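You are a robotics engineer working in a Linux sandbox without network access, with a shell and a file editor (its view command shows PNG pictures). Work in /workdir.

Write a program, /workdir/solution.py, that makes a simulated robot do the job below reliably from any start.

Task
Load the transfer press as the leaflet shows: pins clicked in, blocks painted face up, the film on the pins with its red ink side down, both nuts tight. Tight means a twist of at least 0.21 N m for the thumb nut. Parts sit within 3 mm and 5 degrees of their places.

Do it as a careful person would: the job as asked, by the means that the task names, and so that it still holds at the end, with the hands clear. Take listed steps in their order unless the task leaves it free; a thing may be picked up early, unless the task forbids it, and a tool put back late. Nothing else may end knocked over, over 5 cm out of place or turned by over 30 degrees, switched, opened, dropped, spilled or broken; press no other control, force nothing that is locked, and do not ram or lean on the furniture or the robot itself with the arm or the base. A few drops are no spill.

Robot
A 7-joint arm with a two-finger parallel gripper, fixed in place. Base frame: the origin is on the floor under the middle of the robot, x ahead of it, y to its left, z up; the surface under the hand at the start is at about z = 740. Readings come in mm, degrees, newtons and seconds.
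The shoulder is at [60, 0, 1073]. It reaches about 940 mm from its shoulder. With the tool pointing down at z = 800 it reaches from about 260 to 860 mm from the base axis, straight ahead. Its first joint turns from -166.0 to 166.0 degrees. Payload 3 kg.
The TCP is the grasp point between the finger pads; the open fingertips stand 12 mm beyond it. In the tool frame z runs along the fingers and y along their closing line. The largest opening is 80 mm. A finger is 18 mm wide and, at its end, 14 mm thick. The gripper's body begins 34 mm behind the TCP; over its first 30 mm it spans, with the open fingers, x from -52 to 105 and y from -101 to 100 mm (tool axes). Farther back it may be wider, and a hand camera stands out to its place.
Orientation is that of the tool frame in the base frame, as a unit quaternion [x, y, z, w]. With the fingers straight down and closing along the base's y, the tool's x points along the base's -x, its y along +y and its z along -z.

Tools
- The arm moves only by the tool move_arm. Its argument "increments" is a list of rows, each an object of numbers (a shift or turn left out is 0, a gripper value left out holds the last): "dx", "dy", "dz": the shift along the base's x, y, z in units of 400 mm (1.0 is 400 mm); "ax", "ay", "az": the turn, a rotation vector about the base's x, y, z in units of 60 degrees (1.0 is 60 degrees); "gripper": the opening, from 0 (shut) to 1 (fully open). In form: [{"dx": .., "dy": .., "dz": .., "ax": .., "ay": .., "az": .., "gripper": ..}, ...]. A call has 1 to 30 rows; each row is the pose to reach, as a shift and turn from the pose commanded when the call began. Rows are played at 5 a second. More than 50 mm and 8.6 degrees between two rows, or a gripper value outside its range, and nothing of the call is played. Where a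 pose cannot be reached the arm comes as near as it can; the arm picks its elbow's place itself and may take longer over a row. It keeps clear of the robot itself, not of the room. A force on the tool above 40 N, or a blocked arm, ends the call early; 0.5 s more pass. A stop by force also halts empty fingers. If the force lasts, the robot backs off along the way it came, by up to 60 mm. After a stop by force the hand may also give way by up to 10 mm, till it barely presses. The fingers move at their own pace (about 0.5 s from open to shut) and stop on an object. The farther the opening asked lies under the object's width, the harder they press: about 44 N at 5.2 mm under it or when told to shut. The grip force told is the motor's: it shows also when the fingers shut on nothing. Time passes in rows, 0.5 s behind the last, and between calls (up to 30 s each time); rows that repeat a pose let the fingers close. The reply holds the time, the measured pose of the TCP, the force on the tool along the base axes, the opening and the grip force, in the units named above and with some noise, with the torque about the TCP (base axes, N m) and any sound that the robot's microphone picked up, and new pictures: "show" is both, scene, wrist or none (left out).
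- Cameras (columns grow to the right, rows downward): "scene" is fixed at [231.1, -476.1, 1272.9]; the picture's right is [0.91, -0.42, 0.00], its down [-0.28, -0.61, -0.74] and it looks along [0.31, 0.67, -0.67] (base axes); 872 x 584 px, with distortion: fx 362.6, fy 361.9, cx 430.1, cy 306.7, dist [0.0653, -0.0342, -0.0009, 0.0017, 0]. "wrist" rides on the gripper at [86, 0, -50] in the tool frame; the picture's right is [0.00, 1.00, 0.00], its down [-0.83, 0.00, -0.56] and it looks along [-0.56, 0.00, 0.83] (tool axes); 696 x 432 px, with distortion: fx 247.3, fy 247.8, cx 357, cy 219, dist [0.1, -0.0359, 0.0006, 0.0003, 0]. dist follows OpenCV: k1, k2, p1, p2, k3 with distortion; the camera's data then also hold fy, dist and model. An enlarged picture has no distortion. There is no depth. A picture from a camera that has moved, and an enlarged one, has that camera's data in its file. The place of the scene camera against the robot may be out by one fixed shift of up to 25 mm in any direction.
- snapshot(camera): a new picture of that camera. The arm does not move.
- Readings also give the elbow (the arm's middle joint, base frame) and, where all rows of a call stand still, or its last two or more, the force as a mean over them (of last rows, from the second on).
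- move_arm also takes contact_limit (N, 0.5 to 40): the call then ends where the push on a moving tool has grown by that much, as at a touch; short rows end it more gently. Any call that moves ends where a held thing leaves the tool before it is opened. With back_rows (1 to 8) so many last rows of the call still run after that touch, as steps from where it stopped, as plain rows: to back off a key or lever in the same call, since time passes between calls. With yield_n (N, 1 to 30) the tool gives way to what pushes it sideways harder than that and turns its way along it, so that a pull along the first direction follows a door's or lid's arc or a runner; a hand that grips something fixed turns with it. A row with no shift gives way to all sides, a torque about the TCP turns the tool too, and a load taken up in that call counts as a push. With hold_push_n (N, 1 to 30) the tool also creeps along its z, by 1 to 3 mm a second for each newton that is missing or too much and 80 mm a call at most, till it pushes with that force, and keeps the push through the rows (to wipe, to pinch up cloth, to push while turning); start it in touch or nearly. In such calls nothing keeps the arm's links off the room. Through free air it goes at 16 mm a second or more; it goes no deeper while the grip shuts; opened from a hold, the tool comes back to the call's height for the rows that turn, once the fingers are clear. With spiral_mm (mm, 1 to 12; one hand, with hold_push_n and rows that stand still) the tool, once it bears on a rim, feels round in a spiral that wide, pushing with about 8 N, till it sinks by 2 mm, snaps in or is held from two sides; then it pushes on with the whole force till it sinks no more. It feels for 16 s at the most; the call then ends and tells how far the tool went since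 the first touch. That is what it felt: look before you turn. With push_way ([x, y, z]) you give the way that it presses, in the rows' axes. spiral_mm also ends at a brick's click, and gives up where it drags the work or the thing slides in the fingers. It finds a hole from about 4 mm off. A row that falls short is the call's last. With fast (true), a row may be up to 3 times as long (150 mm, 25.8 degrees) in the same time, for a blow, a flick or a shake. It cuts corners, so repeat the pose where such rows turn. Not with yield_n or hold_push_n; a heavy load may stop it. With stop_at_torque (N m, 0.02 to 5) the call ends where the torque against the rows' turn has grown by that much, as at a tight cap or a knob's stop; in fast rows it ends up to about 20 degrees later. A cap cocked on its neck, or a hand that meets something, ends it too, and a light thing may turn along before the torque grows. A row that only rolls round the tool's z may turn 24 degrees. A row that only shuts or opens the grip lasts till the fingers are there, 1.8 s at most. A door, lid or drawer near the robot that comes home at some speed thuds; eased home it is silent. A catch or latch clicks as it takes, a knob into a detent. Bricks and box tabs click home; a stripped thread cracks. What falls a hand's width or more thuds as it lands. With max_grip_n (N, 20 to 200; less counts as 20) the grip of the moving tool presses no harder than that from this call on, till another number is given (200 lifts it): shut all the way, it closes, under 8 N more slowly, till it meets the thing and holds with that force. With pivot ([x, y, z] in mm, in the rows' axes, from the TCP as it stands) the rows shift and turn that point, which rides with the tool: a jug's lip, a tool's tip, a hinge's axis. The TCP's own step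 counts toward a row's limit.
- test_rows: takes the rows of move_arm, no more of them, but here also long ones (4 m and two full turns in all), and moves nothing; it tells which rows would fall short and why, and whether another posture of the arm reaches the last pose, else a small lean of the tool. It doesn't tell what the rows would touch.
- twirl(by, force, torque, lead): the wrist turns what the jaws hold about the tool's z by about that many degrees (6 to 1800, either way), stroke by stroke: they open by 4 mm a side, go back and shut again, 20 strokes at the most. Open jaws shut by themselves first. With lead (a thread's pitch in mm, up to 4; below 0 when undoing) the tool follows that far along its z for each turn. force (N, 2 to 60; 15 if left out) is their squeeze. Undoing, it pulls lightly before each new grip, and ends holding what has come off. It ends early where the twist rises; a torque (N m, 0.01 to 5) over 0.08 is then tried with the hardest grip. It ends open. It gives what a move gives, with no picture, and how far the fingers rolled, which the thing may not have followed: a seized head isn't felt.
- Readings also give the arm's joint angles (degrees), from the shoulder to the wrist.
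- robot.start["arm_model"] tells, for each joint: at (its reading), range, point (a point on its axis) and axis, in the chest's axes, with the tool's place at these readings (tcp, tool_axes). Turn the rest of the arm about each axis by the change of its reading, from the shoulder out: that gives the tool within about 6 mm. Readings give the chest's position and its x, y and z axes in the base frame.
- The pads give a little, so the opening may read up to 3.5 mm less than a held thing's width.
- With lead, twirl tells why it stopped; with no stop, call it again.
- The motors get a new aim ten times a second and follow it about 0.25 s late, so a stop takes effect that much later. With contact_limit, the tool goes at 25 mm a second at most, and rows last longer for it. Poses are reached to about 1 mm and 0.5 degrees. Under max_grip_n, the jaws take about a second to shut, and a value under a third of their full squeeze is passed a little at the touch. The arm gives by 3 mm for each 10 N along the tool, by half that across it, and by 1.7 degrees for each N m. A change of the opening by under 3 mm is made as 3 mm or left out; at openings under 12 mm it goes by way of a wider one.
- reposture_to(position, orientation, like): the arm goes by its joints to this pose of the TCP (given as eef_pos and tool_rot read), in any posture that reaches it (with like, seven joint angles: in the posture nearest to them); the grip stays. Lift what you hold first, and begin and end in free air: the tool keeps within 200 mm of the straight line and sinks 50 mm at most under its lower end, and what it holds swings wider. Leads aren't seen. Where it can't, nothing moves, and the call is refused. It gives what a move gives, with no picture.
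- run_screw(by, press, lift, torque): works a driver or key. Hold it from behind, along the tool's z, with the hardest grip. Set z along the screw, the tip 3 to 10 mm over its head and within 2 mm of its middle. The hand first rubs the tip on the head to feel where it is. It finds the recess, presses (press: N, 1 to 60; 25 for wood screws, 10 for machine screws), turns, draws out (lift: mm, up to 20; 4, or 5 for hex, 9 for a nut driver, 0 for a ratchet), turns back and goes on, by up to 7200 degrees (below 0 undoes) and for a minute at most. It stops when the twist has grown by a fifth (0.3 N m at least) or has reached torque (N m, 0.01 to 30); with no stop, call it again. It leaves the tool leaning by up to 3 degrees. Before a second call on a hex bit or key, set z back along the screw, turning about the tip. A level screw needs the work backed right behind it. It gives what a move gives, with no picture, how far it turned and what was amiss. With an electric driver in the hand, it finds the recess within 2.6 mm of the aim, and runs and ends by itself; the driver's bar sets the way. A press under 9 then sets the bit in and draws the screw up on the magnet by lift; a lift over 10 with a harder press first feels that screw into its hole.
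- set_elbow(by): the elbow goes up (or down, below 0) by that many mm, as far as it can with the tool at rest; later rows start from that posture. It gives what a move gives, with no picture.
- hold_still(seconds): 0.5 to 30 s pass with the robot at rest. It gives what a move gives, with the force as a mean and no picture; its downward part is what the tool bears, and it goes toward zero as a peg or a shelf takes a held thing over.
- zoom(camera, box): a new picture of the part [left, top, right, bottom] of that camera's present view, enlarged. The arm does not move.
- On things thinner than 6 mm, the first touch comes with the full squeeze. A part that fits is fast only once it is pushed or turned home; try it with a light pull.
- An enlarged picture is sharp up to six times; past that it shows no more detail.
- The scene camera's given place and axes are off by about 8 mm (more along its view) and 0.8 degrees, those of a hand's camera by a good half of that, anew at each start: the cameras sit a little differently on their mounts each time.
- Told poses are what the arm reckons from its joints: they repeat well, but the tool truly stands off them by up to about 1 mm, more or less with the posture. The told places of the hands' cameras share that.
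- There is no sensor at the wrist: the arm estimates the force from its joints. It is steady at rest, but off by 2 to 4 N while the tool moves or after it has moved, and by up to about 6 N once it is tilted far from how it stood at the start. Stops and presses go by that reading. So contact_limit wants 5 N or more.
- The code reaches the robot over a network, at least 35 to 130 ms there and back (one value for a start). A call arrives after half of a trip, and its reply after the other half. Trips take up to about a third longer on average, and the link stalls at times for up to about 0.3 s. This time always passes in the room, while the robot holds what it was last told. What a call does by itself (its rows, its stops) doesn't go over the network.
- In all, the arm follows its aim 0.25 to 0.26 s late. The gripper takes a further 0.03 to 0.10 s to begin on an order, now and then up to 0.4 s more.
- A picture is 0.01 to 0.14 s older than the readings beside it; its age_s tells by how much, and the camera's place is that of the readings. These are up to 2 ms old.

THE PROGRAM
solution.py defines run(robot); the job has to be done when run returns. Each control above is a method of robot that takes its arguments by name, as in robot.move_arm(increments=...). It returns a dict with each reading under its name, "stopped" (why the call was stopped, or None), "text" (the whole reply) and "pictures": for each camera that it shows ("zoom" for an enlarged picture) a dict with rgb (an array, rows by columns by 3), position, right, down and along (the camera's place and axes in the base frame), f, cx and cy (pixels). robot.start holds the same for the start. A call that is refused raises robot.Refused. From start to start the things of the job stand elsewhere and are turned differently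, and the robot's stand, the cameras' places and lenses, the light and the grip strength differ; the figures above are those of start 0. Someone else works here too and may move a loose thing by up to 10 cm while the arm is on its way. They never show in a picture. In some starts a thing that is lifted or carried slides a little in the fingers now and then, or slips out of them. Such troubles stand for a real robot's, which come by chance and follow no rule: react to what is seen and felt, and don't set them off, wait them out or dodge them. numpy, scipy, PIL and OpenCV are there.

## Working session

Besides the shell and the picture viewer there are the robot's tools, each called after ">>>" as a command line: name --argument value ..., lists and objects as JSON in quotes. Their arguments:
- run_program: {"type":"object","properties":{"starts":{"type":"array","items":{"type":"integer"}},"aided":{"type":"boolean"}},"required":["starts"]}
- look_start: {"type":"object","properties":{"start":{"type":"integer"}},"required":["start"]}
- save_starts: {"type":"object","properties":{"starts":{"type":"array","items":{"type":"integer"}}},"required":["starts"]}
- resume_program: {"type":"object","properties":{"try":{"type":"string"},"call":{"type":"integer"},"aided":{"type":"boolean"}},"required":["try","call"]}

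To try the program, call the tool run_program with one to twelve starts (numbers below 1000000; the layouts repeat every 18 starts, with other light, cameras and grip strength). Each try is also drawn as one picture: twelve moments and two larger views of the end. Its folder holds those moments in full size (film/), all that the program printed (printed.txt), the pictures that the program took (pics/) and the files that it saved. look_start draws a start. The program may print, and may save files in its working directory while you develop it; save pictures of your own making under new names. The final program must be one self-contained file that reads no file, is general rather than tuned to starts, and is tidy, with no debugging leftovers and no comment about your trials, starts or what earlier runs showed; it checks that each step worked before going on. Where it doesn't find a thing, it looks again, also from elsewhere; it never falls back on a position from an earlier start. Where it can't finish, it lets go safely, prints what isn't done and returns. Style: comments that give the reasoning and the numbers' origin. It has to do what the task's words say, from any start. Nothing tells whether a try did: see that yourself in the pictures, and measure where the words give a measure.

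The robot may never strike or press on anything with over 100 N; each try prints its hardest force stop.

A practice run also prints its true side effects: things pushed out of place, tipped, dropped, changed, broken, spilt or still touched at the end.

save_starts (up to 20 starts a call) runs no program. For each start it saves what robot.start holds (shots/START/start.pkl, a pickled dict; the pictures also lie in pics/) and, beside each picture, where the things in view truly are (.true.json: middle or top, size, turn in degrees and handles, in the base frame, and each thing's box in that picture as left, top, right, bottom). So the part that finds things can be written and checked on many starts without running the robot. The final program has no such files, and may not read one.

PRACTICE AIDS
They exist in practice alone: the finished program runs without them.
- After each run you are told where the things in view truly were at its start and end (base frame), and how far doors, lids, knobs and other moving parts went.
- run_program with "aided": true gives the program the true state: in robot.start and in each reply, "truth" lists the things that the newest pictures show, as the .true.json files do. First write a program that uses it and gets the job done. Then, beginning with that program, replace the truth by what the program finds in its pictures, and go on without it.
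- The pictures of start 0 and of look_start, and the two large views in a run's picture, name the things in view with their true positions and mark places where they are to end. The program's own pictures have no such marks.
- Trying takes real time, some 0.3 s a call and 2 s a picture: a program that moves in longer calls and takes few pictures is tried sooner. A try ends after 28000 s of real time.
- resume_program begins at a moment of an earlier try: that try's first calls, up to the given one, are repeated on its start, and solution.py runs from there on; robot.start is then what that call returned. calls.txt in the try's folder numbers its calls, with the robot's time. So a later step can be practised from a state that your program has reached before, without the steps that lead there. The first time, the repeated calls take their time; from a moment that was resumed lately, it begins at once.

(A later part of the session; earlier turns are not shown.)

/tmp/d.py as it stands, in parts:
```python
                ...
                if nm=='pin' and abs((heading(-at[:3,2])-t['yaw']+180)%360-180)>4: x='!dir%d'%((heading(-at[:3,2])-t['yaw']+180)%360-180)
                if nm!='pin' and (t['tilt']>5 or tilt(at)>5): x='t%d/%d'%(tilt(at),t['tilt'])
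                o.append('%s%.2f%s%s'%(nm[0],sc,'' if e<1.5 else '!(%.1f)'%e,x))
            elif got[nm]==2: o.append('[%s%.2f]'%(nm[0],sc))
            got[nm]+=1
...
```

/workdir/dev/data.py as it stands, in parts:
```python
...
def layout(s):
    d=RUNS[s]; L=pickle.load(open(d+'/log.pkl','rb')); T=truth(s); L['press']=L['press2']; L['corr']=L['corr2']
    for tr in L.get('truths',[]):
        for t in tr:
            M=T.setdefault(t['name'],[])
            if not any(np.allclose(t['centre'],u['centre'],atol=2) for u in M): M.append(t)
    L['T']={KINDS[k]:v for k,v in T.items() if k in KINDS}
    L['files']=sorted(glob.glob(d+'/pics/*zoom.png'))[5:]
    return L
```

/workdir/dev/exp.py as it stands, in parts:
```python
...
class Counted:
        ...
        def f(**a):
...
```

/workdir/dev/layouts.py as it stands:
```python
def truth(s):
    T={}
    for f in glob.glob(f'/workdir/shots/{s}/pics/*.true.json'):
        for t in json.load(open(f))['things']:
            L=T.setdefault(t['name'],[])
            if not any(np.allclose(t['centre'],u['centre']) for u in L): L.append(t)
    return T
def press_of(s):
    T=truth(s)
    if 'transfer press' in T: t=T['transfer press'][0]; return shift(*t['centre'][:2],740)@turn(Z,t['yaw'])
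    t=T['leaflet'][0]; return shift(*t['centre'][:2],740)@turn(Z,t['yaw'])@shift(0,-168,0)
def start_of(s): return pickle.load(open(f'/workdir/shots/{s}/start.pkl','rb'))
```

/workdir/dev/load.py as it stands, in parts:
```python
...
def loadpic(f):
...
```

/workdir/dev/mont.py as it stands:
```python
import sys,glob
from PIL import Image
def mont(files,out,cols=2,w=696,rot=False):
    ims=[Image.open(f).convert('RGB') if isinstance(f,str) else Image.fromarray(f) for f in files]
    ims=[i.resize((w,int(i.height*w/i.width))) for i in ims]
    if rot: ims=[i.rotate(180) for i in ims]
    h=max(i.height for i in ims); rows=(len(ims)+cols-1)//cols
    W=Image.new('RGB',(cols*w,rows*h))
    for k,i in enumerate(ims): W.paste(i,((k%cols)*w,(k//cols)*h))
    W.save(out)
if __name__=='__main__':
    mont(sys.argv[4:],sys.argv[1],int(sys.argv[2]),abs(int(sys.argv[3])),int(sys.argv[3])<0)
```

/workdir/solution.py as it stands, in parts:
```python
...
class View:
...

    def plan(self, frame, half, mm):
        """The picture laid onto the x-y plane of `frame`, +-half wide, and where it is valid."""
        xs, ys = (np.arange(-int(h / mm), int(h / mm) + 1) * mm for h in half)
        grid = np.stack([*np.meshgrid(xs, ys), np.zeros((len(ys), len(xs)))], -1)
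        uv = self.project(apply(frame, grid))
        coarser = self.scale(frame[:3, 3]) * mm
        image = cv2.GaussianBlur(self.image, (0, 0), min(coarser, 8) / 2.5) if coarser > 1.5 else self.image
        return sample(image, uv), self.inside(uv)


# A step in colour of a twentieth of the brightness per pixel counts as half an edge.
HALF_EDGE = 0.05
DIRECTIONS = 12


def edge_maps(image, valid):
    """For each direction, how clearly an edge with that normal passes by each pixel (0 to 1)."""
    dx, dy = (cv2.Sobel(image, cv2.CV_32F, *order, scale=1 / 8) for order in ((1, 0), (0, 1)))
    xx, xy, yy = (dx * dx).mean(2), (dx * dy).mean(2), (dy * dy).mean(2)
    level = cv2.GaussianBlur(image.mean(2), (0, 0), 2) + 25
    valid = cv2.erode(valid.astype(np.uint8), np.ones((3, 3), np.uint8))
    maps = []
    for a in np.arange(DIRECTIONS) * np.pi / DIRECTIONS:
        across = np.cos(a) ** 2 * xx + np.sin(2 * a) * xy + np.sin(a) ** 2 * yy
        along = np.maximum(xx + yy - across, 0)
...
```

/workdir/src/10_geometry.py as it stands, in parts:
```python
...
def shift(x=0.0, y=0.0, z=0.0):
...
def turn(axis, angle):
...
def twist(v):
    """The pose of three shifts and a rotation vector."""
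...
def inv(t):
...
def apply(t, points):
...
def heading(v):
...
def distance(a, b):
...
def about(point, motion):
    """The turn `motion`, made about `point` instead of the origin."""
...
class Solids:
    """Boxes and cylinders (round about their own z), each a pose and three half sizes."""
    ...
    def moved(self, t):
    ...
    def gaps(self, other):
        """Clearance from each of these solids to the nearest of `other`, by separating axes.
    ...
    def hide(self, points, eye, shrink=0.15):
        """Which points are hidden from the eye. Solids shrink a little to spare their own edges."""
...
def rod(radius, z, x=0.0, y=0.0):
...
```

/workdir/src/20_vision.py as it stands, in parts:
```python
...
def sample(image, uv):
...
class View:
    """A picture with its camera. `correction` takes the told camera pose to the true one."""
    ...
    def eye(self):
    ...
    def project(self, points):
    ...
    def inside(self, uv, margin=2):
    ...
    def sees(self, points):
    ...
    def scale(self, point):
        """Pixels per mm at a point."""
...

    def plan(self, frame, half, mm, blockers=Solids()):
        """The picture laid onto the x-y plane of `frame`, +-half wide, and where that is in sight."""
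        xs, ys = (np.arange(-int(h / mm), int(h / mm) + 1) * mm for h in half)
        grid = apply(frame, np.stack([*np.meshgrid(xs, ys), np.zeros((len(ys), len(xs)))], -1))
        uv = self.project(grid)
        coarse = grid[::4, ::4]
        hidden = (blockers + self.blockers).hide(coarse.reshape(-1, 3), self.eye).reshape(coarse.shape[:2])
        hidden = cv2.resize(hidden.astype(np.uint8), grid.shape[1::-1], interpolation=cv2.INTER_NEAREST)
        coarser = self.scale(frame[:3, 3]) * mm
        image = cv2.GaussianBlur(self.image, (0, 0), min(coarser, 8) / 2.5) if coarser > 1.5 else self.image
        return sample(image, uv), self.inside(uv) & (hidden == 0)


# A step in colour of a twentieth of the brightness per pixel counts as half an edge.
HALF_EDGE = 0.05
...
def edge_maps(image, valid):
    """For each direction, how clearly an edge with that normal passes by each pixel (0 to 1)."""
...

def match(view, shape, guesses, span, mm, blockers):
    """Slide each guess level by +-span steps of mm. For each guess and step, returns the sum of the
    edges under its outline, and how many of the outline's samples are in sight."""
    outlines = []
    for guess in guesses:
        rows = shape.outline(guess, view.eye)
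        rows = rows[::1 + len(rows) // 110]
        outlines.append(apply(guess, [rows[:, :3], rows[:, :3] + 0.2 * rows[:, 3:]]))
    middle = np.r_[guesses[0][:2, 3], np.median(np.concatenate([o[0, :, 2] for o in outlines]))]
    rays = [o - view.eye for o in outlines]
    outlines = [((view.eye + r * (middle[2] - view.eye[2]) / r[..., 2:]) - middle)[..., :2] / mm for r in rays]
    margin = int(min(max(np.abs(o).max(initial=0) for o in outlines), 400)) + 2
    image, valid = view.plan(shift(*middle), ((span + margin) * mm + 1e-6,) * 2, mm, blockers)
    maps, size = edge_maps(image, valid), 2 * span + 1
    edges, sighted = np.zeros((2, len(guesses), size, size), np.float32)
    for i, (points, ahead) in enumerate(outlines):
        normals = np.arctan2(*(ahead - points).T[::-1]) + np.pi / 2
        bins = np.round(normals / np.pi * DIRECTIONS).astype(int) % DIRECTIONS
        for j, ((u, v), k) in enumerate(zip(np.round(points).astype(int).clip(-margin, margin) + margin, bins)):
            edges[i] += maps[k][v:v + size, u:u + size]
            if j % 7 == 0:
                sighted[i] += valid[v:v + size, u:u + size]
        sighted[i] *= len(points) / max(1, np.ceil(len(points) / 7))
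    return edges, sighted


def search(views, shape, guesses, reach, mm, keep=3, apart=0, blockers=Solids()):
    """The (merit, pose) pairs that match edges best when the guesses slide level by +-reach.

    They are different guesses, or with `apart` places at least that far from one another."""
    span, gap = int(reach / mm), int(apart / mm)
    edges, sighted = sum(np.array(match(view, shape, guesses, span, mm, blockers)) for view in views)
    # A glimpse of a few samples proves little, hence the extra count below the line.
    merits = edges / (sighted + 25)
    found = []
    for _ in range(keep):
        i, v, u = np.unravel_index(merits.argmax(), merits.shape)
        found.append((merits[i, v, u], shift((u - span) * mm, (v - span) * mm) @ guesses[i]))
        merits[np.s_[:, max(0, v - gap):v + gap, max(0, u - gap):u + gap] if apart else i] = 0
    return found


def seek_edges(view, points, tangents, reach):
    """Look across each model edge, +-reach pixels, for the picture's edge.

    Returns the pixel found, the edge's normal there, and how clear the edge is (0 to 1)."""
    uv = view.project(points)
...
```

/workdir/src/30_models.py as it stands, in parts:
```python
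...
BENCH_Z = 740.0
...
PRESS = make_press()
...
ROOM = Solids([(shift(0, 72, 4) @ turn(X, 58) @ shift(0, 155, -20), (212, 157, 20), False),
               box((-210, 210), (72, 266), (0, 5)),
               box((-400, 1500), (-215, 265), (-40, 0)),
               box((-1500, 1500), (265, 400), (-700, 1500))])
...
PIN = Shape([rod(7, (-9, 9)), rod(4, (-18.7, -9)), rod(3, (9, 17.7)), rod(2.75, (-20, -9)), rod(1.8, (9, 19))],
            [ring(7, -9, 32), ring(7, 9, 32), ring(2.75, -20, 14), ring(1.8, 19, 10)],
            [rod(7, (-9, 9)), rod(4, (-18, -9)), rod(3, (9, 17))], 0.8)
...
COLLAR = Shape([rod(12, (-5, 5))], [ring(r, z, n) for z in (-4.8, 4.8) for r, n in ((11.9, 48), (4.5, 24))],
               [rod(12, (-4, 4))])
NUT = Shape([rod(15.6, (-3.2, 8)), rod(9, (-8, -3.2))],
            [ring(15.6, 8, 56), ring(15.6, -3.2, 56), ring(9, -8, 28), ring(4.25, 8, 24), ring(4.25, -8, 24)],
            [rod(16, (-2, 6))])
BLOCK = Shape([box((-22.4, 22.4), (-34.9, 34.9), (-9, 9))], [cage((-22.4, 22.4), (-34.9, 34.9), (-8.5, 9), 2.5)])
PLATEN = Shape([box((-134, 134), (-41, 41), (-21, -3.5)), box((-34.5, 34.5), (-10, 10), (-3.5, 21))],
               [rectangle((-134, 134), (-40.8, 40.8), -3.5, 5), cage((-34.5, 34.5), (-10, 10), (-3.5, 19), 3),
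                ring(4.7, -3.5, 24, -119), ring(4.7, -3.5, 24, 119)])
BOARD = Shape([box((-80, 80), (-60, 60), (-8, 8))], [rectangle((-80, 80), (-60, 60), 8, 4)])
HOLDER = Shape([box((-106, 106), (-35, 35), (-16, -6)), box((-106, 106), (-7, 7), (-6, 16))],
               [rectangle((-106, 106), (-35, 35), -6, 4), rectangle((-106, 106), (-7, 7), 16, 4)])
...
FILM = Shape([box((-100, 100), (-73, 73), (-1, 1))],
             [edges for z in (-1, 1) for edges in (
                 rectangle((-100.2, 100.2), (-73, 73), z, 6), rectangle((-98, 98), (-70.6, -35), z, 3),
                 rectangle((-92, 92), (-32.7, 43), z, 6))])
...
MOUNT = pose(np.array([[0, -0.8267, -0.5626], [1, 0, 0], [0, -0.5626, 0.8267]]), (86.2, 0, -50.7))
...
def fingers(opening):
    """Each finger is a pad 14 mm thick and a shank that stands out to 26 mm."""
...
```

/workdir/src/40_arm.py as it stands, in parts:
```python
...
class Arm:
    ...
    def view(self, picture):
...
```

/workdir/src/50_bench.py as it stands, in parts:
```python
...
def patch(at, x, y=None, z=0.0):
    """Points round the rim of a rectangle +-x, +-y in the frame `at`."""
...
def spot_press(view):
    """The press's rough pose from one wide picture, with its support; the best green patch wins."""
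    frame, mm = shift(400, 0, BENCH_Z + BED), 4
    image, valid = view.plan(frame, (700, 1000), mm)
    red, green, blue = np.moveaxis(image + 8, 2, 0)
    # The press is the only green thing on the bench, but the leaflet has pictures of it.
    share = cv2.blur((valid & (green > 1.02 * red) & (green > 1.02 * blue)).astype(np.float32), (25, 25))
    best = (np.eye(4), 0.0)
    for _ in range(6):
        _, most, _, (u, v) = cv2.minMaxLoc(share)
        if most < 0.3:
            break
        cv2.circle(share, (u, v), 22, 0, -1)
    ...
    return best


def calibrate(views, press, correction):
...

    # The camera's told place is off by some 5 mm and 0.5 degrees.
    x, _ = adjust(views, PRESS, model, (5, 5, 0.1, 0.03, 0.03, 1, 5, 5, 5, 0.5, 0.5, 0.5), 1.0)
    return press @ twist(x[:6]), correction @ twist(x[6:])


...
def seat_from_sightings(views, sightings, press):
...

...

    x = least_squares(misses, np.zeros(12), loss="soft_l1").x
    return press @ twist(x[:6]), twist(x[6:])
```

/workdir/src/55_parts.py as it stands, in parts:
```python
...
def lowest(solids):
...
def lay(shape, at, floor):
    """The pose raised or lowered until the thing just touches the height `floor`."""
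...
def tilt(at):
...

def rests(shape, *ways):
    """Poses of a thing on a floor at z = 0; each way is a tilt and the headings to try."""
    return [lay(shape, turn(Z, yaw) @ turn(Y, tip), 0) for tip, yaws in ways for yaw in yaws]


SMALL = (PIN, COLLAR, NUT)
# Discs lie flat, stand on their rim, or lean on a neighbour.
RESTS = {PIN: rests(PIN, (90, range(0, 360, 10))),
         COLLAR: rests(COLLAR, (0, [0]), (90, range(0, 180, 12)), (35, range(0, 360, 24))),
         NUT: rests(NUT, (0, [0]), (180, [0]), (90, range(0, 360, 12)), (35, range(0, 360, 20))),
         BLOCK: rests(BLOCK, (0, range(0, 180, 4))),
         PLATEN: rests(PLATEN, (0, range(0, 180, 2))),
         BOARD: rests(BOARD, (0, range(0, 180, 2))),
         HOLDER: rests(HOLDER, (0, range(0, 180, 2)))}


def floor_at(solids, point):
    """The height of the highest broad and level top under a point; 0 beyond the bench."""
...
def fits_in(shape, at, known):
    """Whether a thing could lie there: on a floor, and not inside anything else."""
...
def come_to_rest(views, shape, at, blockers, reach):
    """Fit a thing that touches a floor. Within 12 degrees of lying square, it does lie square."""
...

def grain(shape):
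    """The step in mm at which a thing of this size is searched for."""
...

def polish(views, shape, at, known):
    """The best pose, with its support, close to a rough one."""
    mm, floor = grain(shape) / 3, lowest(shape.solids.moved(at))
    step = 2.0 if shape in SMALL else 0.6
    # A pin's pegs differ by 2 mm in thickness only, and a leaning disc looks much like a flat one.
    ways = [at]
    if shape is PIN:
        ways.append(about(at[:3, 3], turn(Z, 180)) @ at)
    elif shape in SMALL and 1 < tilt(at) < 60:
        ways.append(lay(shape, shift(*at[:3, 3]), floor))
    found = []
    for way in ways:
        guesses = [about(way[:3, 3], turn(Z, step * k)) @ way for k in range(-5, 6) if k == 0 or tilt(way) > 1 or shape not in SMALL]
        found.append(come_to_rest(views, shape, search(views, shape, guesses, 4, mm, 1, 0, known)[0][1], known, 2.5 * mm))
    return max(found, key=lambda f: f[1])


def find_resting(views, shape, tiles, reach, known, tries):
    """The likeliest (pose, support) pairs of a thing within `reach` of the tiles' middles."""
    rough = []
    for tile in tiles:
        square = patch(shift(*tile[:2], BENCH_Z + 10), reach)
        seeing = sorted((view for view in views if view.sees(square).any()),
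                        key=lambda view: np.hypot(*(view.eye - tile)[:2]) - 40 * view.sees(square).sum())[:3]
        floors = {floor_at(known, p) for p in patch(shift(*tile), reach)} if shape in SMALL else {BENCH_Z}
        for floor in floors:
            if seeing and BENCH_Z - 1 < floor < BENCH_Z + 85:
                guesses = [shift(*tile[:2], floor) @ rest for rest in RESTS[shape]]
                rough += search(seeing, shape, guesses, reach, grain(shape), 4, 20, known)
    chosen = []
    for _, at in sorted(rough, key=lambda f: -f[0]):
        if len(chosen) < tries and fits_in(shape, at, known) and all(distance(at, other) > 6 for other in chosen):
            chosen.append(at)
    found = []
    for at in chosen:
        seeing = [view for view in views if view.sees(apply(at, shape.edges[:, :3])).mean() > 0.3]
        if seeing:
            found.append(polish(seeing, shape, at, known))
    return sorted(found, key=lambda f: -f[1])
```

View /tmp/m.png

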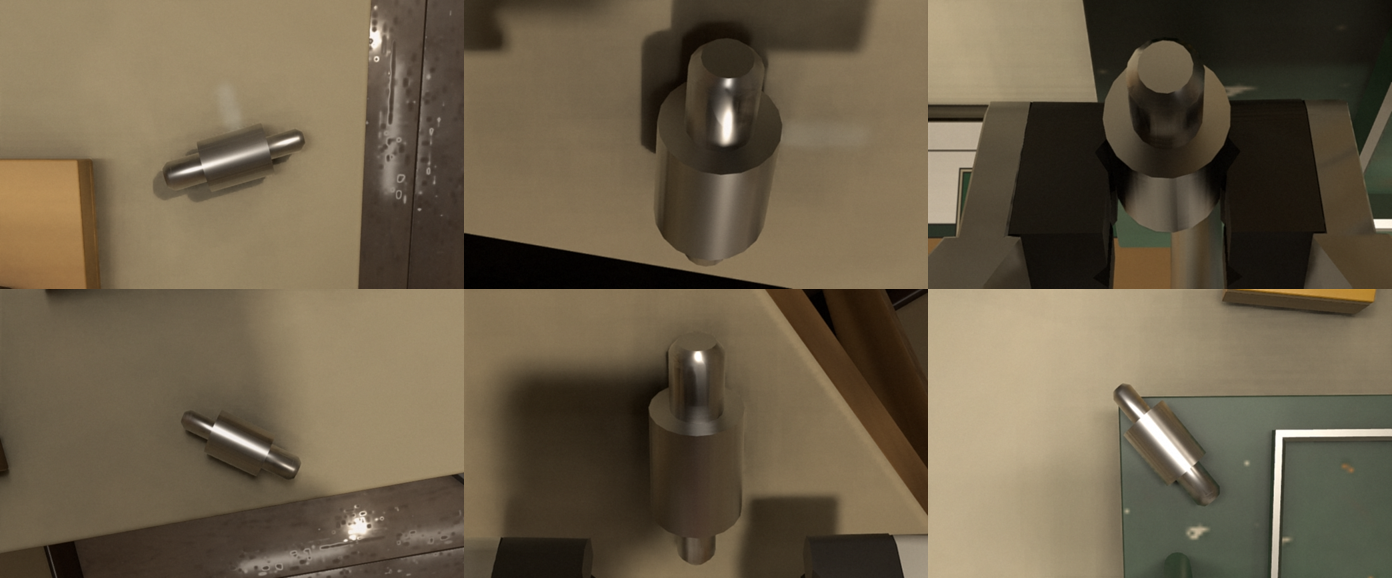

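```bash
cd /workdir; python3 - <<'EOF'
s=open('src/20_vision.py').read()
a=s.index("    def plan("); b=s.index("# A step in colour")
s=s[:a]+'''    def plan(self, frame, half, mm):
        """The picture laid onto the x-y plane of `frame`, +-half wide; where it is valid; its points."""
        xs, ys = (np.arange(-int(h / mm), int(h / mm) + 1) * mm for h in half)
        grid = apply(frame, np.stack([*np.meshgrid(xs, ys), np.zeros((len(ys), len(xs)))], -1))
        uv = self.project(grid)
        coarser = self.scale(frame[:3, 3]) * mm
        image = cv2.GaussianBlur(self.image, (0, 0), min(coarser, 8) / 2.5) if coarser > 1.5 else self.image
        return sample(image, uv), self.inside(uv), grid

    def at_height(self, points, z):
        """Where the lines of sight through the points are at height z."""
        rays = points - self.eye
        return self.eye + rays * (z - self.eye[2]) / rays[..., 2:]

    def bare(self, grid, floor, known):
        """Where a plan shows nothing but that floor and what may lie on it, as far as is known."""
        coarse = self.at_height(grid[::3, ::3], floor + 1)
        points = coarse.reshape(-1, 3)
        bare = known.hide(points - 2 * Z, points) & ~(known + self.blockers).hide(points, self.eye)
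        bare = cv2.resize(bare.reshape(coarse.shape[:2]).astype(np.float32), grid.shape[1::-1])
        return cv2.erode(bare, np.ones((3, 3), np.uint8)) > 0.99


'''+s[b:]
s=s.replace("""    rays = [o - view.eye for o in outlines]
    outlines = [((view.eye + r * (middle[2] - view.eye[2]) / r[..., 2:]) - middle)[..., :2] / mm for r in rays]
""","""    outlines = [(view.at_height(o, middle[2]) - middle)[..., :2] / mm for o in outlines]
""")
s=s.replace("""    image, valid = view.plan(shift(*middle), ((span + margin) * mm + 1e-6,) * 2, mm, blockers)
""","""    image, valid, grid = view.plan(shift(*middle), ((span + margin) * mm + 1e-6,) * 2, mm)
    if known:
        valid &= view.bare(grid, lowest(shape.solids.moved(guesses[0])), known)
""")
s=s.replace("def match(view, shape, guesses, span, mm, blockers):","def match(view, shape, guesses, span, mm, known):")
s=s.replace("keep=3, apart=0, blockers=Solids()):","keep=3, apart=0, known=None):").replace("match(view, shape, guesses, span, mm, blockers)) for","match(view, shape, guesses, span, mm, known)) for")
open('src/20_vision.py','w').write(s)
s=open('src/50_bench.py').read()
s=s.replace("image, valid = view.plan(frame, (700, 1000), mm)","image, valid, _ = view.plan(frame, (700, 1000), mm)")
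open('src/50_bench.py','w').write(s)
s=open('src/55_parts.py').read()
s=s.replace("""search(views, shape, guesses, 4, mm, 1, 0, known)[0][1]""","""search(views, shape, guesses, 4, mm, 1)[0][1]""")
a=s.index("    found = []\n    for at in chosen:")
s=s[:a]+'''    found = []
    for at in chosen:
        points = apply(at, shape.edges[:, :3])
        shares = [(view.sees(points) & ~known.hide(points, view.eye)).mean() for view in views]
        seeing = [views[i] for i in np.argsort([-share * view.scale(at[:3, 3]) for share, view in zip(shares, views)])[:2]
                  if shares[i] > 0.3]
        # Far-apart views disagree by a mm or two, so each one judges for itself.
        fits = [polish([view], shape, at, known) for view in seeing]
        if fits:
            found.append((max(fits, key=lambda f: f[1])[0], np.mean([f[1] for f in fits])))
    return sorted(found, key=lambda f: -f[1])
'''
open('src/55_parts.py','w').write(s)
s=open('/tmp/d.py').read()
s=s.replace("'' if e<1.5 else '!(%.1f)'%e,x))","'' if e<2.5 else '!(%.1f)'%e if e<20 else '!!%s'%apply(inv(P),at[:3,3]).round().astype(int),x))")
s=s.replace("o.append('[%s%.2f]'%(nm[0],sc))","o.append('[%s%.2f]'%(nm[0],sc))").replace("and (t['tilt']>5 or tilt(at)>5)","and (5<t['tilt']<175 or tilt(at)>5)")
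open('/tmp/d.py','w').write(s)
EOF
cat > /tmp/par.sh <<'EOF'
#!/bin/bash
export OMP_NUM_THREADS=1 OPENBLAS_NUM_THREADS=1; cd /workdir; f=$1; shift; A=(); B=(); i=0
for s in "$@"; do if ((i%2)); then B+=($s); else A+=($s); fi; i=$((i+1)); done
python3 $f ${A[@]} > /tmp/a.txt 2>&1 & python3 $f ${B[@]} > /tmp/b.txt 2>&1; wait; cat /tmp/a.txt /tmp/b.txt
EOF
chmod +x /tmp/par.sh; /tmp/par.sh /tmp/d.py 0 2 4 3 9 17
```

```text
0 plat 0.89(1.4) x0.44|board 0.87(0.4)|hold 0.69(27.8)|blk 0.93(0.2) 0.91(1.9) 0.88(2.0) || c0.91 n0.91 n0.84 p0.77 p0.74 [p0.55] [n0.48] c0.32!![-372   35    4] 12+37s
4 plat 0.68(2.3) x0.35|board 0.75(1.0)|hold 0.72(2.4)|blk 0.89(1.3) 0.88(0.9) 0.88(1.4) x0.10 || c0.89 c0.88 n0.80 p0.38!![-251   46   17]!dir143 p0.37!![110  58  47]!dir-37 [p0.36] n0.27!![-251   27   26]t90/0 [c0.16] 12+38s
9 plat 0.81(0.8) x0.47|board 0.88(0.1)|hold 0.68(0.4)|blk 0.89(0.9) 0.83(0.2) 0.79(1.0) || c0.91 n0.89 n0.80 p0.51!(7.9) p0.51!(7.4) [p0.49] c0.45!(6.9)t0/90 [c0.36] [n0.30] 12+37s
2 plat 0.85(0.8) x0.47|board 0.82(0.7)|hold 0.65(8.9)|blk 0.91(0.3) 0.88(0.7) 0.80(1.0) x0.34 || c0.91 p0.74 c0.69t90/90 p0.68 n0.51!![-145    3   16]t90/0 [c0.43] n0.31!![-290 -158   32]t90/0 12+37s
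3 plat 0.79(2.1) x0.43|board 0.86(1.6)|hold 0.71(0.7)|blk 0.92(1.6) 0.91(0.8) 0.79(1.3) x0.28 || c0.91 c0.88 n0.84 n0.51!(3.9)t0/40 p0.48!(5.8)!dir-179 [c0.41] [n0.32] p0.26!(9.6)!dir173 12+38s
17 plat 0.85(0.2) x0.37|board 0.87(0.7)|hold 0.74(0.5)|blk 0.90(0.8) 0.85(0.7) 0.77(0.3) || c0.92 c0.92 p0.51!![34  0 47]!dir-134 [c0.51] n0.47!![-280  109   16]t90/90 p0.41!(3.1) n0.39!(7.1)t0/90 [p0.19] 12+37s
```

```bash
cd /workdir; cat > /tmp/e.py <<'EOF'
exec(open('dev/load.py').read()); exec(open('dev/data.py').read())
cv2.setNumThreads(1)
def tiles(P,reach,x=(-400,400),y=(-215,265)):
    nx,ny=(int(np.ceil((r[1]-r[0])/(2*reach))) for r in (x,y))
    return [apply(P,(a,b,0)) for a in np.linspace(x[0]+reach,x[1]-reach,nx) for b in np.linspace(y[0]+reach,y[1]-reach,ny)]
_search=search; R=[]
def search(views,shape,g,reach,*a):
    r=_search(views,shape,g,reach,*a)
    if reach>10: R.extend(r)
    return r
for a in sys.argv[1:]:
    s,nm=a.split(':'); s=int(s); S=dict(pin=PIN,collar=COLLAR,nut=NUT)[nm]
    L=layout(s); P=L['press']; P[2,3]=740; T=L['T']; V=[View(loadpic(f),L['corr']) for f in L['files'][:10]]
    known=(PRESS.solids+ROOM).moved(P)
    for k,B in (('board',BOARD),('holder',HOLDER),('platen',PLATEN),('white',BLOCK),('yellow',BLOCK),('blue',BLOCK)):
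        for t in T.get(k,[]): known+=B.solids.moved(shift(*t['centre'])@turn(Z,t['yaw']))
    t=T['film'][0]; known+=FILM.solids.moved(shift(*t['centre'])@turn(Z,t['yaw'])@turn(X,-t['tilt']))
    R.clear(); find_resting(V,S,tiles(P,50),50,known,0); R.sort(key=lambda f:-f[0]); o=[]
    for i,(m,at) in enumerate(R):
        e=min(np.linalg.norm(at[:3,3]-t['centre']) for t in T[nm]); ok=fits_in(S,at,known)
        if e<12 or (ok and len(o)<7): o.append('%s%.2f%s%s'%('*%.0f '%e if e<12 else '',m,'' if ok else 'X',str(apply(inv(P),at[:3,3]).round().astype(int).tolist()).replace(' ','')))
    print(a,' '.join(o))
EOF
/tmp/par.sh /tmp/e.py 0:collar 2:nut 4:nut 4:pin 9:pin 3:pin 17:pin 17:nut
```

```text
0:collar *4 0.41[-288,-197,4] 0.31[-43,-108,10] 0.29[-177,-189,4] 0.27[-41,-111,10] 0.26[-367,-160,11] 0.24[-356,-93,10] 0.24[-351,-99,11]
4:nut *1 0.38[-121,-185,9] 0.30[-218,-93,28] 0.27[-139,-120,9] 0.27[-140,-117,9] 0.26[-247,26,26] 0.23[-106,-178,9] 0.21[-275,26,26]
9:pin 0.32[34,-10,47] *9 0.32[-305,-179,8] *7 0.30[-364,-123,8] *7 0.30[-310,-178,8] *8 0.29[-364,-123,8] 0.26[-328,18,17] 0.23[35,-22,47]
17:pin *5 0.27[-150,-102,7] *9 0.25[-147,-95,7] 0.23[34,-5,47] *5 0.23[-284,108,7] 0.21[-353,-78,7] 0.20[-170,-67,7] 0.17[-25,-124,7] *11 0.16[-292,108,7]
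2:nut 0.31[-290,-139,24] 0.29[-11,-182,16] 0.29[-138,-179,16] 0.27[-130,-94,16] 0.26[0,-183,16] 0.25[-291,-158,32] 0.23[-281,-159,32]
4:pin 0.20[-244,46,17] 0.18[-258,27,17] 0.18[267,-128,24] 0.17[332,121,24] 0.17[111,56,47] 0.17[-228,27,17] 0.17[-271,42,17]
3:pin *9 0.37X[-163,-106,8] *8 0.34X[-161,-108,8] *11 0.22[-145,-97,8] *8 0.18[-253,-192,8] 0.18[-385,-105,8] 0.17[-3,-167,8] 0.17[-45,-117,8]
17:nut *4 0.36X[-348,-68,12] 0.31[-161,-100,16] 0.29[-139,-147,8] 0.28[-29,-125,12] 0.28[-148,-102,16] 0.25[-281,110,16] 0.23[-350,47,26]
```

```bash
cd /workdir; cat > /tmp/f.py <<'EOF'
exec(open('dev/load.py').read()); exec(open('dev/data.py').read())
ims=[]
for a in sys.argv[1:]:
    s,nm,i=a.split(':'); s=int(s); S=dict(pin=PIN,collar=COLLAR,nut=NUT)[nm]
    L=layout(s); P=L['press']; P[2,3]=740; T=L['T']; V=[View(loadpic(f),L['corr']) for f in L['files'][:10]]
    known=(PRESS.solids+ROOM).moved(P)
    for k,B in (('board',BOARD),('holder',HOLDER)):
        for t in T.get(k,[]): known+=B.solids.moved(shift(*t['centre'])@turn(Z,t['yaw']))
    t=T[nm][int(i)]; at=shift(*t['centre'])@turn(Z,t['yaw'])@(turn(Y,-90) if S is PIN else np.eye(4)); at=lay(S,at,740)
    see=[v for v in V if v.sees(at[None,:3,3])[0]][:2]
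    for v in see:
        im,ok,grid=v.plan(shift(*at[:3,3]),(40,40),1.2); b=v.bare(grid,740,known); M=np.max(edge_maps(im,ok),0)
        e,n=match(v,S,[at],20,1.2,known); m=(e/(n+25))[0]; print(a,'at truth %.2f max %.2f'%(m[19:22,19:22].max(),m.max()),np.unravel_index(m.argmax(),m.shape),n[0,20,20].round())
        ims+=[(im*(.5+.5*b[...,None])).clip(0,255).astype('u1'),np.dstack([(M*255).astype('u1')]*3),np.dstack([(m*400).clip(0,255).astype('u1')]*3)]
mont(ims,'/tmp/m.png',6,200)
EOF
python3 /tmp/f.py 0:collar:1 9:pin:0 9:pin:1 4:pin:0 | sed 's/np.int64//g'
```

```text
0:collar:1 at truth 0.45 max 0.45 ((20), (21)) 80.0
0:collar:1 at truth 0.44 max 0.44 ((19), (20)) 74.0
9:pin:0 at truth 0.26 max 0.26 ((20), (20)) 74.0
9:pin:0 at truth 0.23 max 0.23 ((20), (20)) 72.0
9:pin:1 at truth 0.27 max 0.28 ((19), (26)) 74.0
9:pin:1 at truth 0.27 max 0.29 ((18), (26)) 71.0
4:pin:0 at truth 0.22 max 0.26 ((21), (23)) 72.0
4:pin:0 at truth 0.21 max 0.23 ((29), (13)) 70.0
```

View /tmp/m.png

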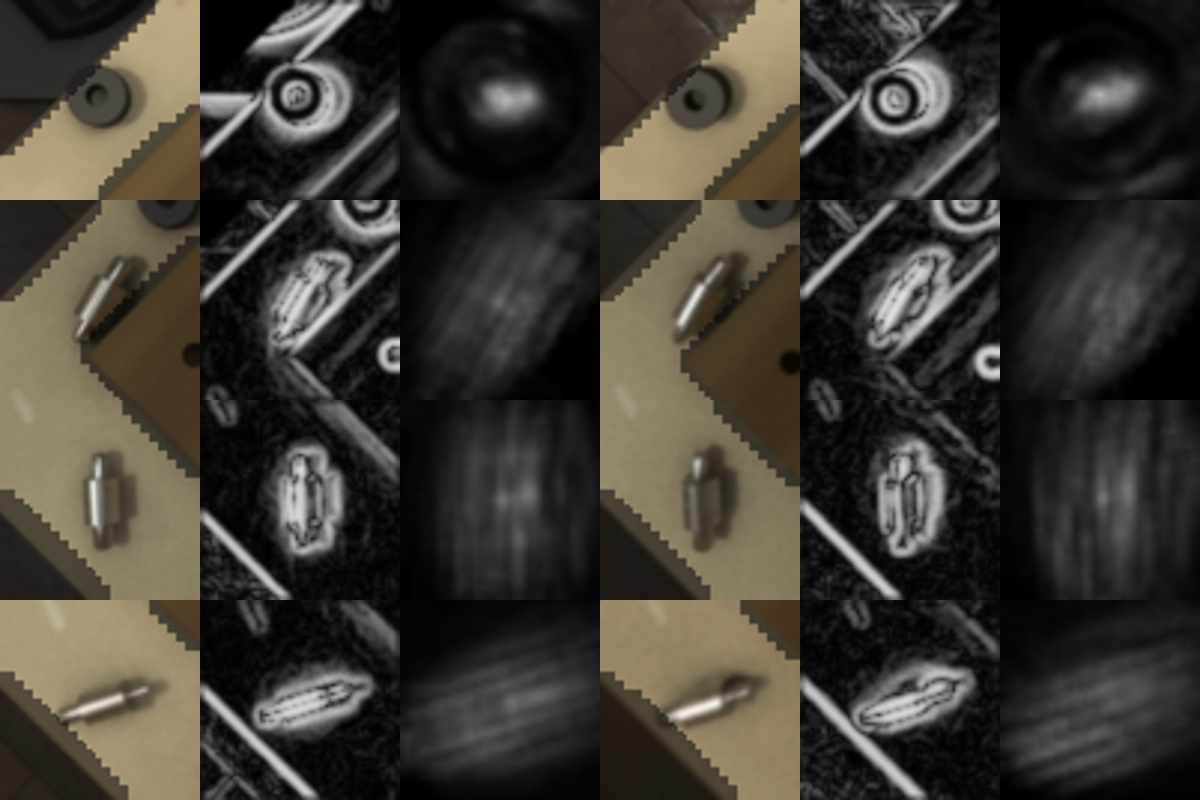

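```bash
cd /workdir; python3 - <<'EOF'
s=open('src/50_bench.py').read()
s=s.replace("(5, 5, 0.1, 0.03, 0.03, 1, 5, 5, 5, 0.5, 0.5, 0.5)","(5, 5, 0, 0, 0, 1, 5, 5, 5, 0.5, 0.5, 0.5)")
s=s.replace("""    return press @ twist(x[:6]), twist(x[6:])
""","""    return press @ shift(*x[:2]) @ turn(Z, x[5]), twist(x[6:])
""")
open('src/50_bench.py','w').write(s)
s=open('src/55_parts.py').read()
a=s.index("def rests("); b=s.index("def floor_at(")
s=s[:a]+'''def rests(shape, *ways):
    """Poses of a thing on a floor at z = 0; each way is a tilt and the headings to try."""
    return shape, [lay(shape, turn(Z, yaw) @ turn(Y, tip), 0) for tip, yaws in ways for yaw in yaws]


SMALL = (PIN, COLLAR, NUT)
# The ways that things lie, the usual ones first. Discs also stand on their rim or lean on a neighbour.
RESTS = [rests(COLLAR, (0, [0])), rests(NUT, (0, [0]), (180, [0])), rests(PIN, (90, range(0, 360, 5))),
         rests(NUT, (35, range(0, 360, 15))), rests(COLLAR, (90, range(0, 180, 6))),
         rests(NUT, (90, range(0, 360, 8)), (145, range(0, 360, 15))), rests(COLLAR, (35, range(0, 360, 20))),
         *(rests(shape, (0, range(0, 180, 2))) for shape in (BLOCK, PLATEN, BOARD, HOLDER))]


'''+s[b:]
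a=s.index("def grain(")
s=s[:a]+'''def polish(views, shape, at, known):
    """The best pose, with its support, close to a rough one."""
    mm, step = (0.3, 1.5) if shape in SMALL else (0.7, 0.5)
    found = []
    # A pin's pegs differ by 2 mm in thickness only, so it is tried both ways round.
    for flip in (0, 180) if shape is PIN else (0,):
        guesses = [about(at[:3, 3], turn(Z, flip + step * k)) @ at for k in range(-3, 4)]
        found.append(come_to_rest(views, shape, search(views, shape, guesses, 8 * mm, mm, 1)[0][1], known, 2.5 * mm))
    return max(found, key=lambda f: f[1])


Sighting = collections.namedtuple("Sighting", "support shape at")


def identify(views, place, reach, shapes, known):
    """The best Sighting of one of the shapes within `reach` of a place on a floor."""
    best = Sighting(0, None, None)
    for shape, ways in RESTS:
        if shape in shapes and best.support < 0.8:
            # A thing that lies beside a higher floor may seem to be on it, and the other way round.
            floors = {floor_at(known, p) for p in patch(shift(*place), 10)} if shape in SMALL else {BENCH_Z}
            rough = [found for floor in floors if BENCH_Z - 1 < floor < BENCH_Z + 85 for found in search(
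                views, shape, [shift(*place[:2], floor) @ way for way in ways], reach,
                0.5 if shape in SMALL else 1.2, min(len(ways), 4))]
            for _, at in sorted(rough, key=lambda f: -f[0])[:4]:
                at, score = polish(views, shape, at, known)
                if score > best.support and fits_in(shape, at, known):
                    best = Sighting(score, shape, at)
                if best.support > 0.8:
                    break
    return best


def best_views(views, points, known, count):
    """The views that show most of the points, and show them largest."""
    shares = [(view.sees(points) & ~known.hide(points, view.eye)).mean() for view in views]
    order = np.argsort([-share ** 2 * view.scale(points[0]) for share, view in zip(shares, views)])
    return [views[i] for i in order[:count] if shares[i] > 0.3]


def lumps(views, frame, half, floors, known):
    """Places in a patch where edges crowd that no known thing accounts for, the densest first."""
    found = []
    disc = cv2.getStructuringElement(cv2.MORPH_ELLIPSE, (23, 23)).astype(np.float32)
    for floor in floors:
        total = seen = 0
        for view in views:
            image, valid, grid = view.plan(shift(z=floor + 8 - frame[2, 3]) @ frame, half, 1.3)
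            valid &= view.bare(grid, floor, known)
            # Squared, since stains and soft shadows have many faint edges.
            total = total + cv2.filter2D(np.max(edge_maps(image, valid), 0) ** 2, -1, disc)
            seen = seen + cv2.filter2D(valid.astype(np.float32), -1, disc)
        density = total / (seen + 0.3 * disc.sum())
        while density.max() > 0.04 and len(found) < 60:
            _, most, _, (u, v) = cv2.minMaxLoc(density)
            # The middle of the whole crowd, not its densest spot.
            around = np.s_[max(0, v - 9):v + 10, max(0, u - 9):u + 10]
            weight = np.maximum(density[around] - most / 2, 0)
            found.append((most, np.average(grid[around].reshape(-1, 3), 0, weight.ravel())))
            cv2.circle(density, (u, v), 17, 0, -1)
    return sorted(found, key=lambda f: -f[0])


def find_large(views, shape, tiles, reach, known, tries):
    """Sightings of a large thing on the bench within `reach` of the tiles' middles, the best first."""
    ways = next(ways for kind, ways in RESTS if kind is shape)
    rough = []
    for tile in tiles:
        seeing = best_views(views, patch(shift(*tile), reach / 2, z=18), Solids(), 3)
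        if seeing:
            rough += search(seeing, shape, [shift(*tile) @ way for way in ways], reach, 2.0, 4, 25, known)
    chosen = []
    for _, at in sorted(rough, key=lambda f: -f[0]):
        if len(chosen) < tries and fits_in(shape, at, known) and all(distance(at, other) > 6 for other in chosen):
            chosen.append(at)
    found = []
    for at in chosen:
        # Far-apart views disagree by a mm or two, so each one judges for itself.
        fits = [polish([view], shape, at, known) for view in best_views(views, apply(at, shape.edges[:, :3]), known, 2)]
        if fits:
            found.append(Sighting(np.mean([f[1] for f in fits]), shape, max(fits, key=lambda f: f[1])[0]))
    return sorted(found, key=lambda f: -f.support)
'''
open('src/55_parts.py','w').write(s)
s=open('dev/data.py').read()
s=s.replace("L['corr']=L['corr2']","L['corr']=L['corr2']; P=L['press']; L['press']=shift(*P[:2,3],740)@turn(Z,heading(P[:3,0]))")
open('dev/data.py','w').write(s)
EOF
cat > /tmp/d.py <<'EOF'
exec(open('dev/load.py').read()); exec(open('dev/data.py').read())
import time
cv2.setNumThreads(1)
def tiles(P,reach,x=(-400,400),y=(-215,265)):
    nx,ny=(int(np.ceil((r[1]-r[0])/(2*reach))) for r in (x,y))
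    return [apply(P,(a,b,0)) for a in np.linspace(x[0]+reach,x[1]-reach,nx) for b in np.linspace(y[0]+reach,y[1]-reach,ny)]
for s in map(int,sys.argv[1:]):
    L=layout(s); P=L['press']; T=L['T']; t0=time.time()
    V=[View(loadpic(f),L['corr']) for f in L['files'][:10]]
    for v in V: v.blockers=fingers(80).moved(v.told@inv(MOUNT))
    known=(PRESS.solids+ROOM).moved(P); out=[]
    def err(at,names):
        return min([np.linalg.norm(at[:3,3]-t['centre']) for n in names for t in T.get(n,[])]+[99])
    for nm,S,n,names in (('pl',PLATEN,1,['platen']),('bo',BOARD,1,['board']),('ho',HOLDER,1,['holder']),('blk',BLOCK,3,['white','yellow','blue'])):
        F=find_large(V,S,tiles(P,100),100,known,n+2); got=0; o=[]
        for sc,_,at in F:
            ok=fits_in(S,at,known); e=err(at,names)
            if ok and got<n: known+=S.solids.moved(at); got+=1; o.append('%.2f'%sc+('!%.0f'%e if e>2.5 else ''))
            elif ok and len(o)==n and sc>.45: o.append('x%.2f'%sc)
        out.append(nm+' '+' '.join(o))
    t=T['film'][0]; known+=FILM.solids.moved(shift(*t['centre'])@turn(Z,t['yaw'])@turn(X,-t['tilt']))
    t1=time.time(); o=[]
    C=lumps(V,P@shift(0,25,0),(400,240),[740,756],known); t2=time.time()
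    for dens,p in C[:9]:
        if Solids([rod(1,(p[2]-1,p[2]+1),*p[:2])]).gaps(known)[0]<0: continue
        see=best_views(V,patch(shift(*p),15),known,1)
        sc,S,at=identify(see,p,13,SMALL,known) if see else (0,None,None)
        if S is None: o.append('%.2f-'%dens); continue
        nm={PIN:'pin',COLLAR:'collar',NUT:'nut'}[S]; e=err(at,[nm]); t=min(T[nm],key=lambda t:np.linalg.norm(at[:3,3]-t['centre'])); x=''
        true=min(np.linalg.norm(p-t['centre']) for k in('pin','collar','nut') for t in T[k])
        if nm=='pin' and e<15 and abs((heading(-at[:3,2])-t['yaw']+180)%360-180)>4: x='!dir%d'%((heading(-at[:3,2])-t['yaw']+180)%360-180)
        if nm!='pin' and e<15 and (5<t['tilt']<175 or tilt(at)>5): x='t%d/%d'%(tilt(at),t['tilt'])
        if sc>.6: known+=S.solids.moved(at)
        o.append('%.2f%s%.2f%s%s'%(dens,nm[0],sc,'' if e<2.5 else '!(%.0f)'%e if true<20 else 'F',x))
    print(s,'|'.join(out),'||',' '.join(o).replace('0.','.'),'%.0f+%.0f+%.0fs'%(t1-t0,t2-t1,time.time()-t2),flush=True)
EOF
/tmp/par.sh /tmp/d.py 0 2 4 3 9 17
```

```text
0 pl 0.89|bo 0.87|ho 0.73!10|blk 0.93 0.88 0.67!4 || .28p.74 .28p.71 .25c.92 .19n.86 .19p.30F .19p.30F .19- .18p.30F .17p.31F 14+6+12s
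4 pl 0.68!3|bo 0.75|ho 0.65!7|blk 0.89 0.88 0.88 || .25p.57!(3) .24c.89 .24p.39!dir-5 .21n.79 .18n.84!(3) .17- .17c.20F .16p.31F .16c.40F 15+6+11s
9 pl 0.80 x0.47|bo 0.88|ho 0.74|blk 0.89 0.83 0.79 || .28p.79 .25c.80t90/90 .24c.89 .23p.75 .18n.77 .17n.87 .15n.33!(99) .15n.33F 15+6+9s
2 pl 0.79 x0.47|bo 0.82|ho 0.75|blk 0.91 0.88 0.80 || .26p.72 .26p.78 .24n.84 .24c.69t90/90 .19n.90 .14p.19!(99) .12p.37F 15+6+8s
3 pl 0.79 x0.46|bo 0.86|ho 0.78|blk 0.92 0.91 0.79 || .30p.77 .26p.61 .26c.92 .20n.83 .19- .17n.91t41/40 .16p.31F .16c.52F .16p.32F 14+6+12s
17 pl 0.85|bo 0.87|ho 0.74|blk 0.90 0.85 0.77 || .27p.65 .24c.92 .22n.69t90/90 .19c.92 .19n.37F .18n.47!(99) .16- .14p.26F .13c.36F 14+6+12s
```

```bash
cd /workdir; cat > /tmp/f.py <<'EOF'
exec(open('dev/load.py').read()); exec(open('dev/data.py').read())
ims=[]
for s in map(int,sys.argv[1:]):
    L=layout(s); P=L['press']; T=L['T']; V=[View(loadpic(f),L['corr']) for f in L['files'][:10]]
    for v in V: v.blockers=fingers(80).moved(v.told@inv(MOUNT))
    known=(PRESS.solids+ROOM).moved(P)
    for k,B in (('board',BOARD),('holder',HOLDER),('platen',PLATEN),('white',BLOCK),('yellow',BLOCK),('blue',BLOCK)):
        for t in T.get(k,[]): known+=B.solids.moved(shift(*t['centre'])@turn(Z,t['yaw']))
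    t=T['film'][0]; known+=FILM.solids.moved(shift(*t['centre'])@turn(Z,t['yaw'])@turn(X,-t['tilt']))
    tot=seen=0
    for floor in (740,756):
      for v in V:
        im,ok,grid=v.plan(P@shift(0,25,floor-732),(400,240),1.3); ok&=v.bare(grid,floor,known); tot=tot+np.max(edge_maps(im,ok),0)**2; seen=seen+ok
    im=np.dstack([(tot/(seen+.3)*500).clip(0,255)]*3); im[seen==0]=(0,0,90); im=im.astype('u1')
    for d,p in lumps(V,P@shift(0,25,0),(400,240),[740,756],known)[:14]:
        q=apply(inv(P),p); cv2.circle(im,(int((q[0]+400)/1.3),int((q[1]+215)/1.3)),12,(255,0,0),1)
    ims.append(np.ascontiguousarray(im[::-1]))
mont(ims,'/tmp/m.png',2,615)
EOF
python3 /tmp/f.py 0 4 3 17
```

```text
(no output)
```

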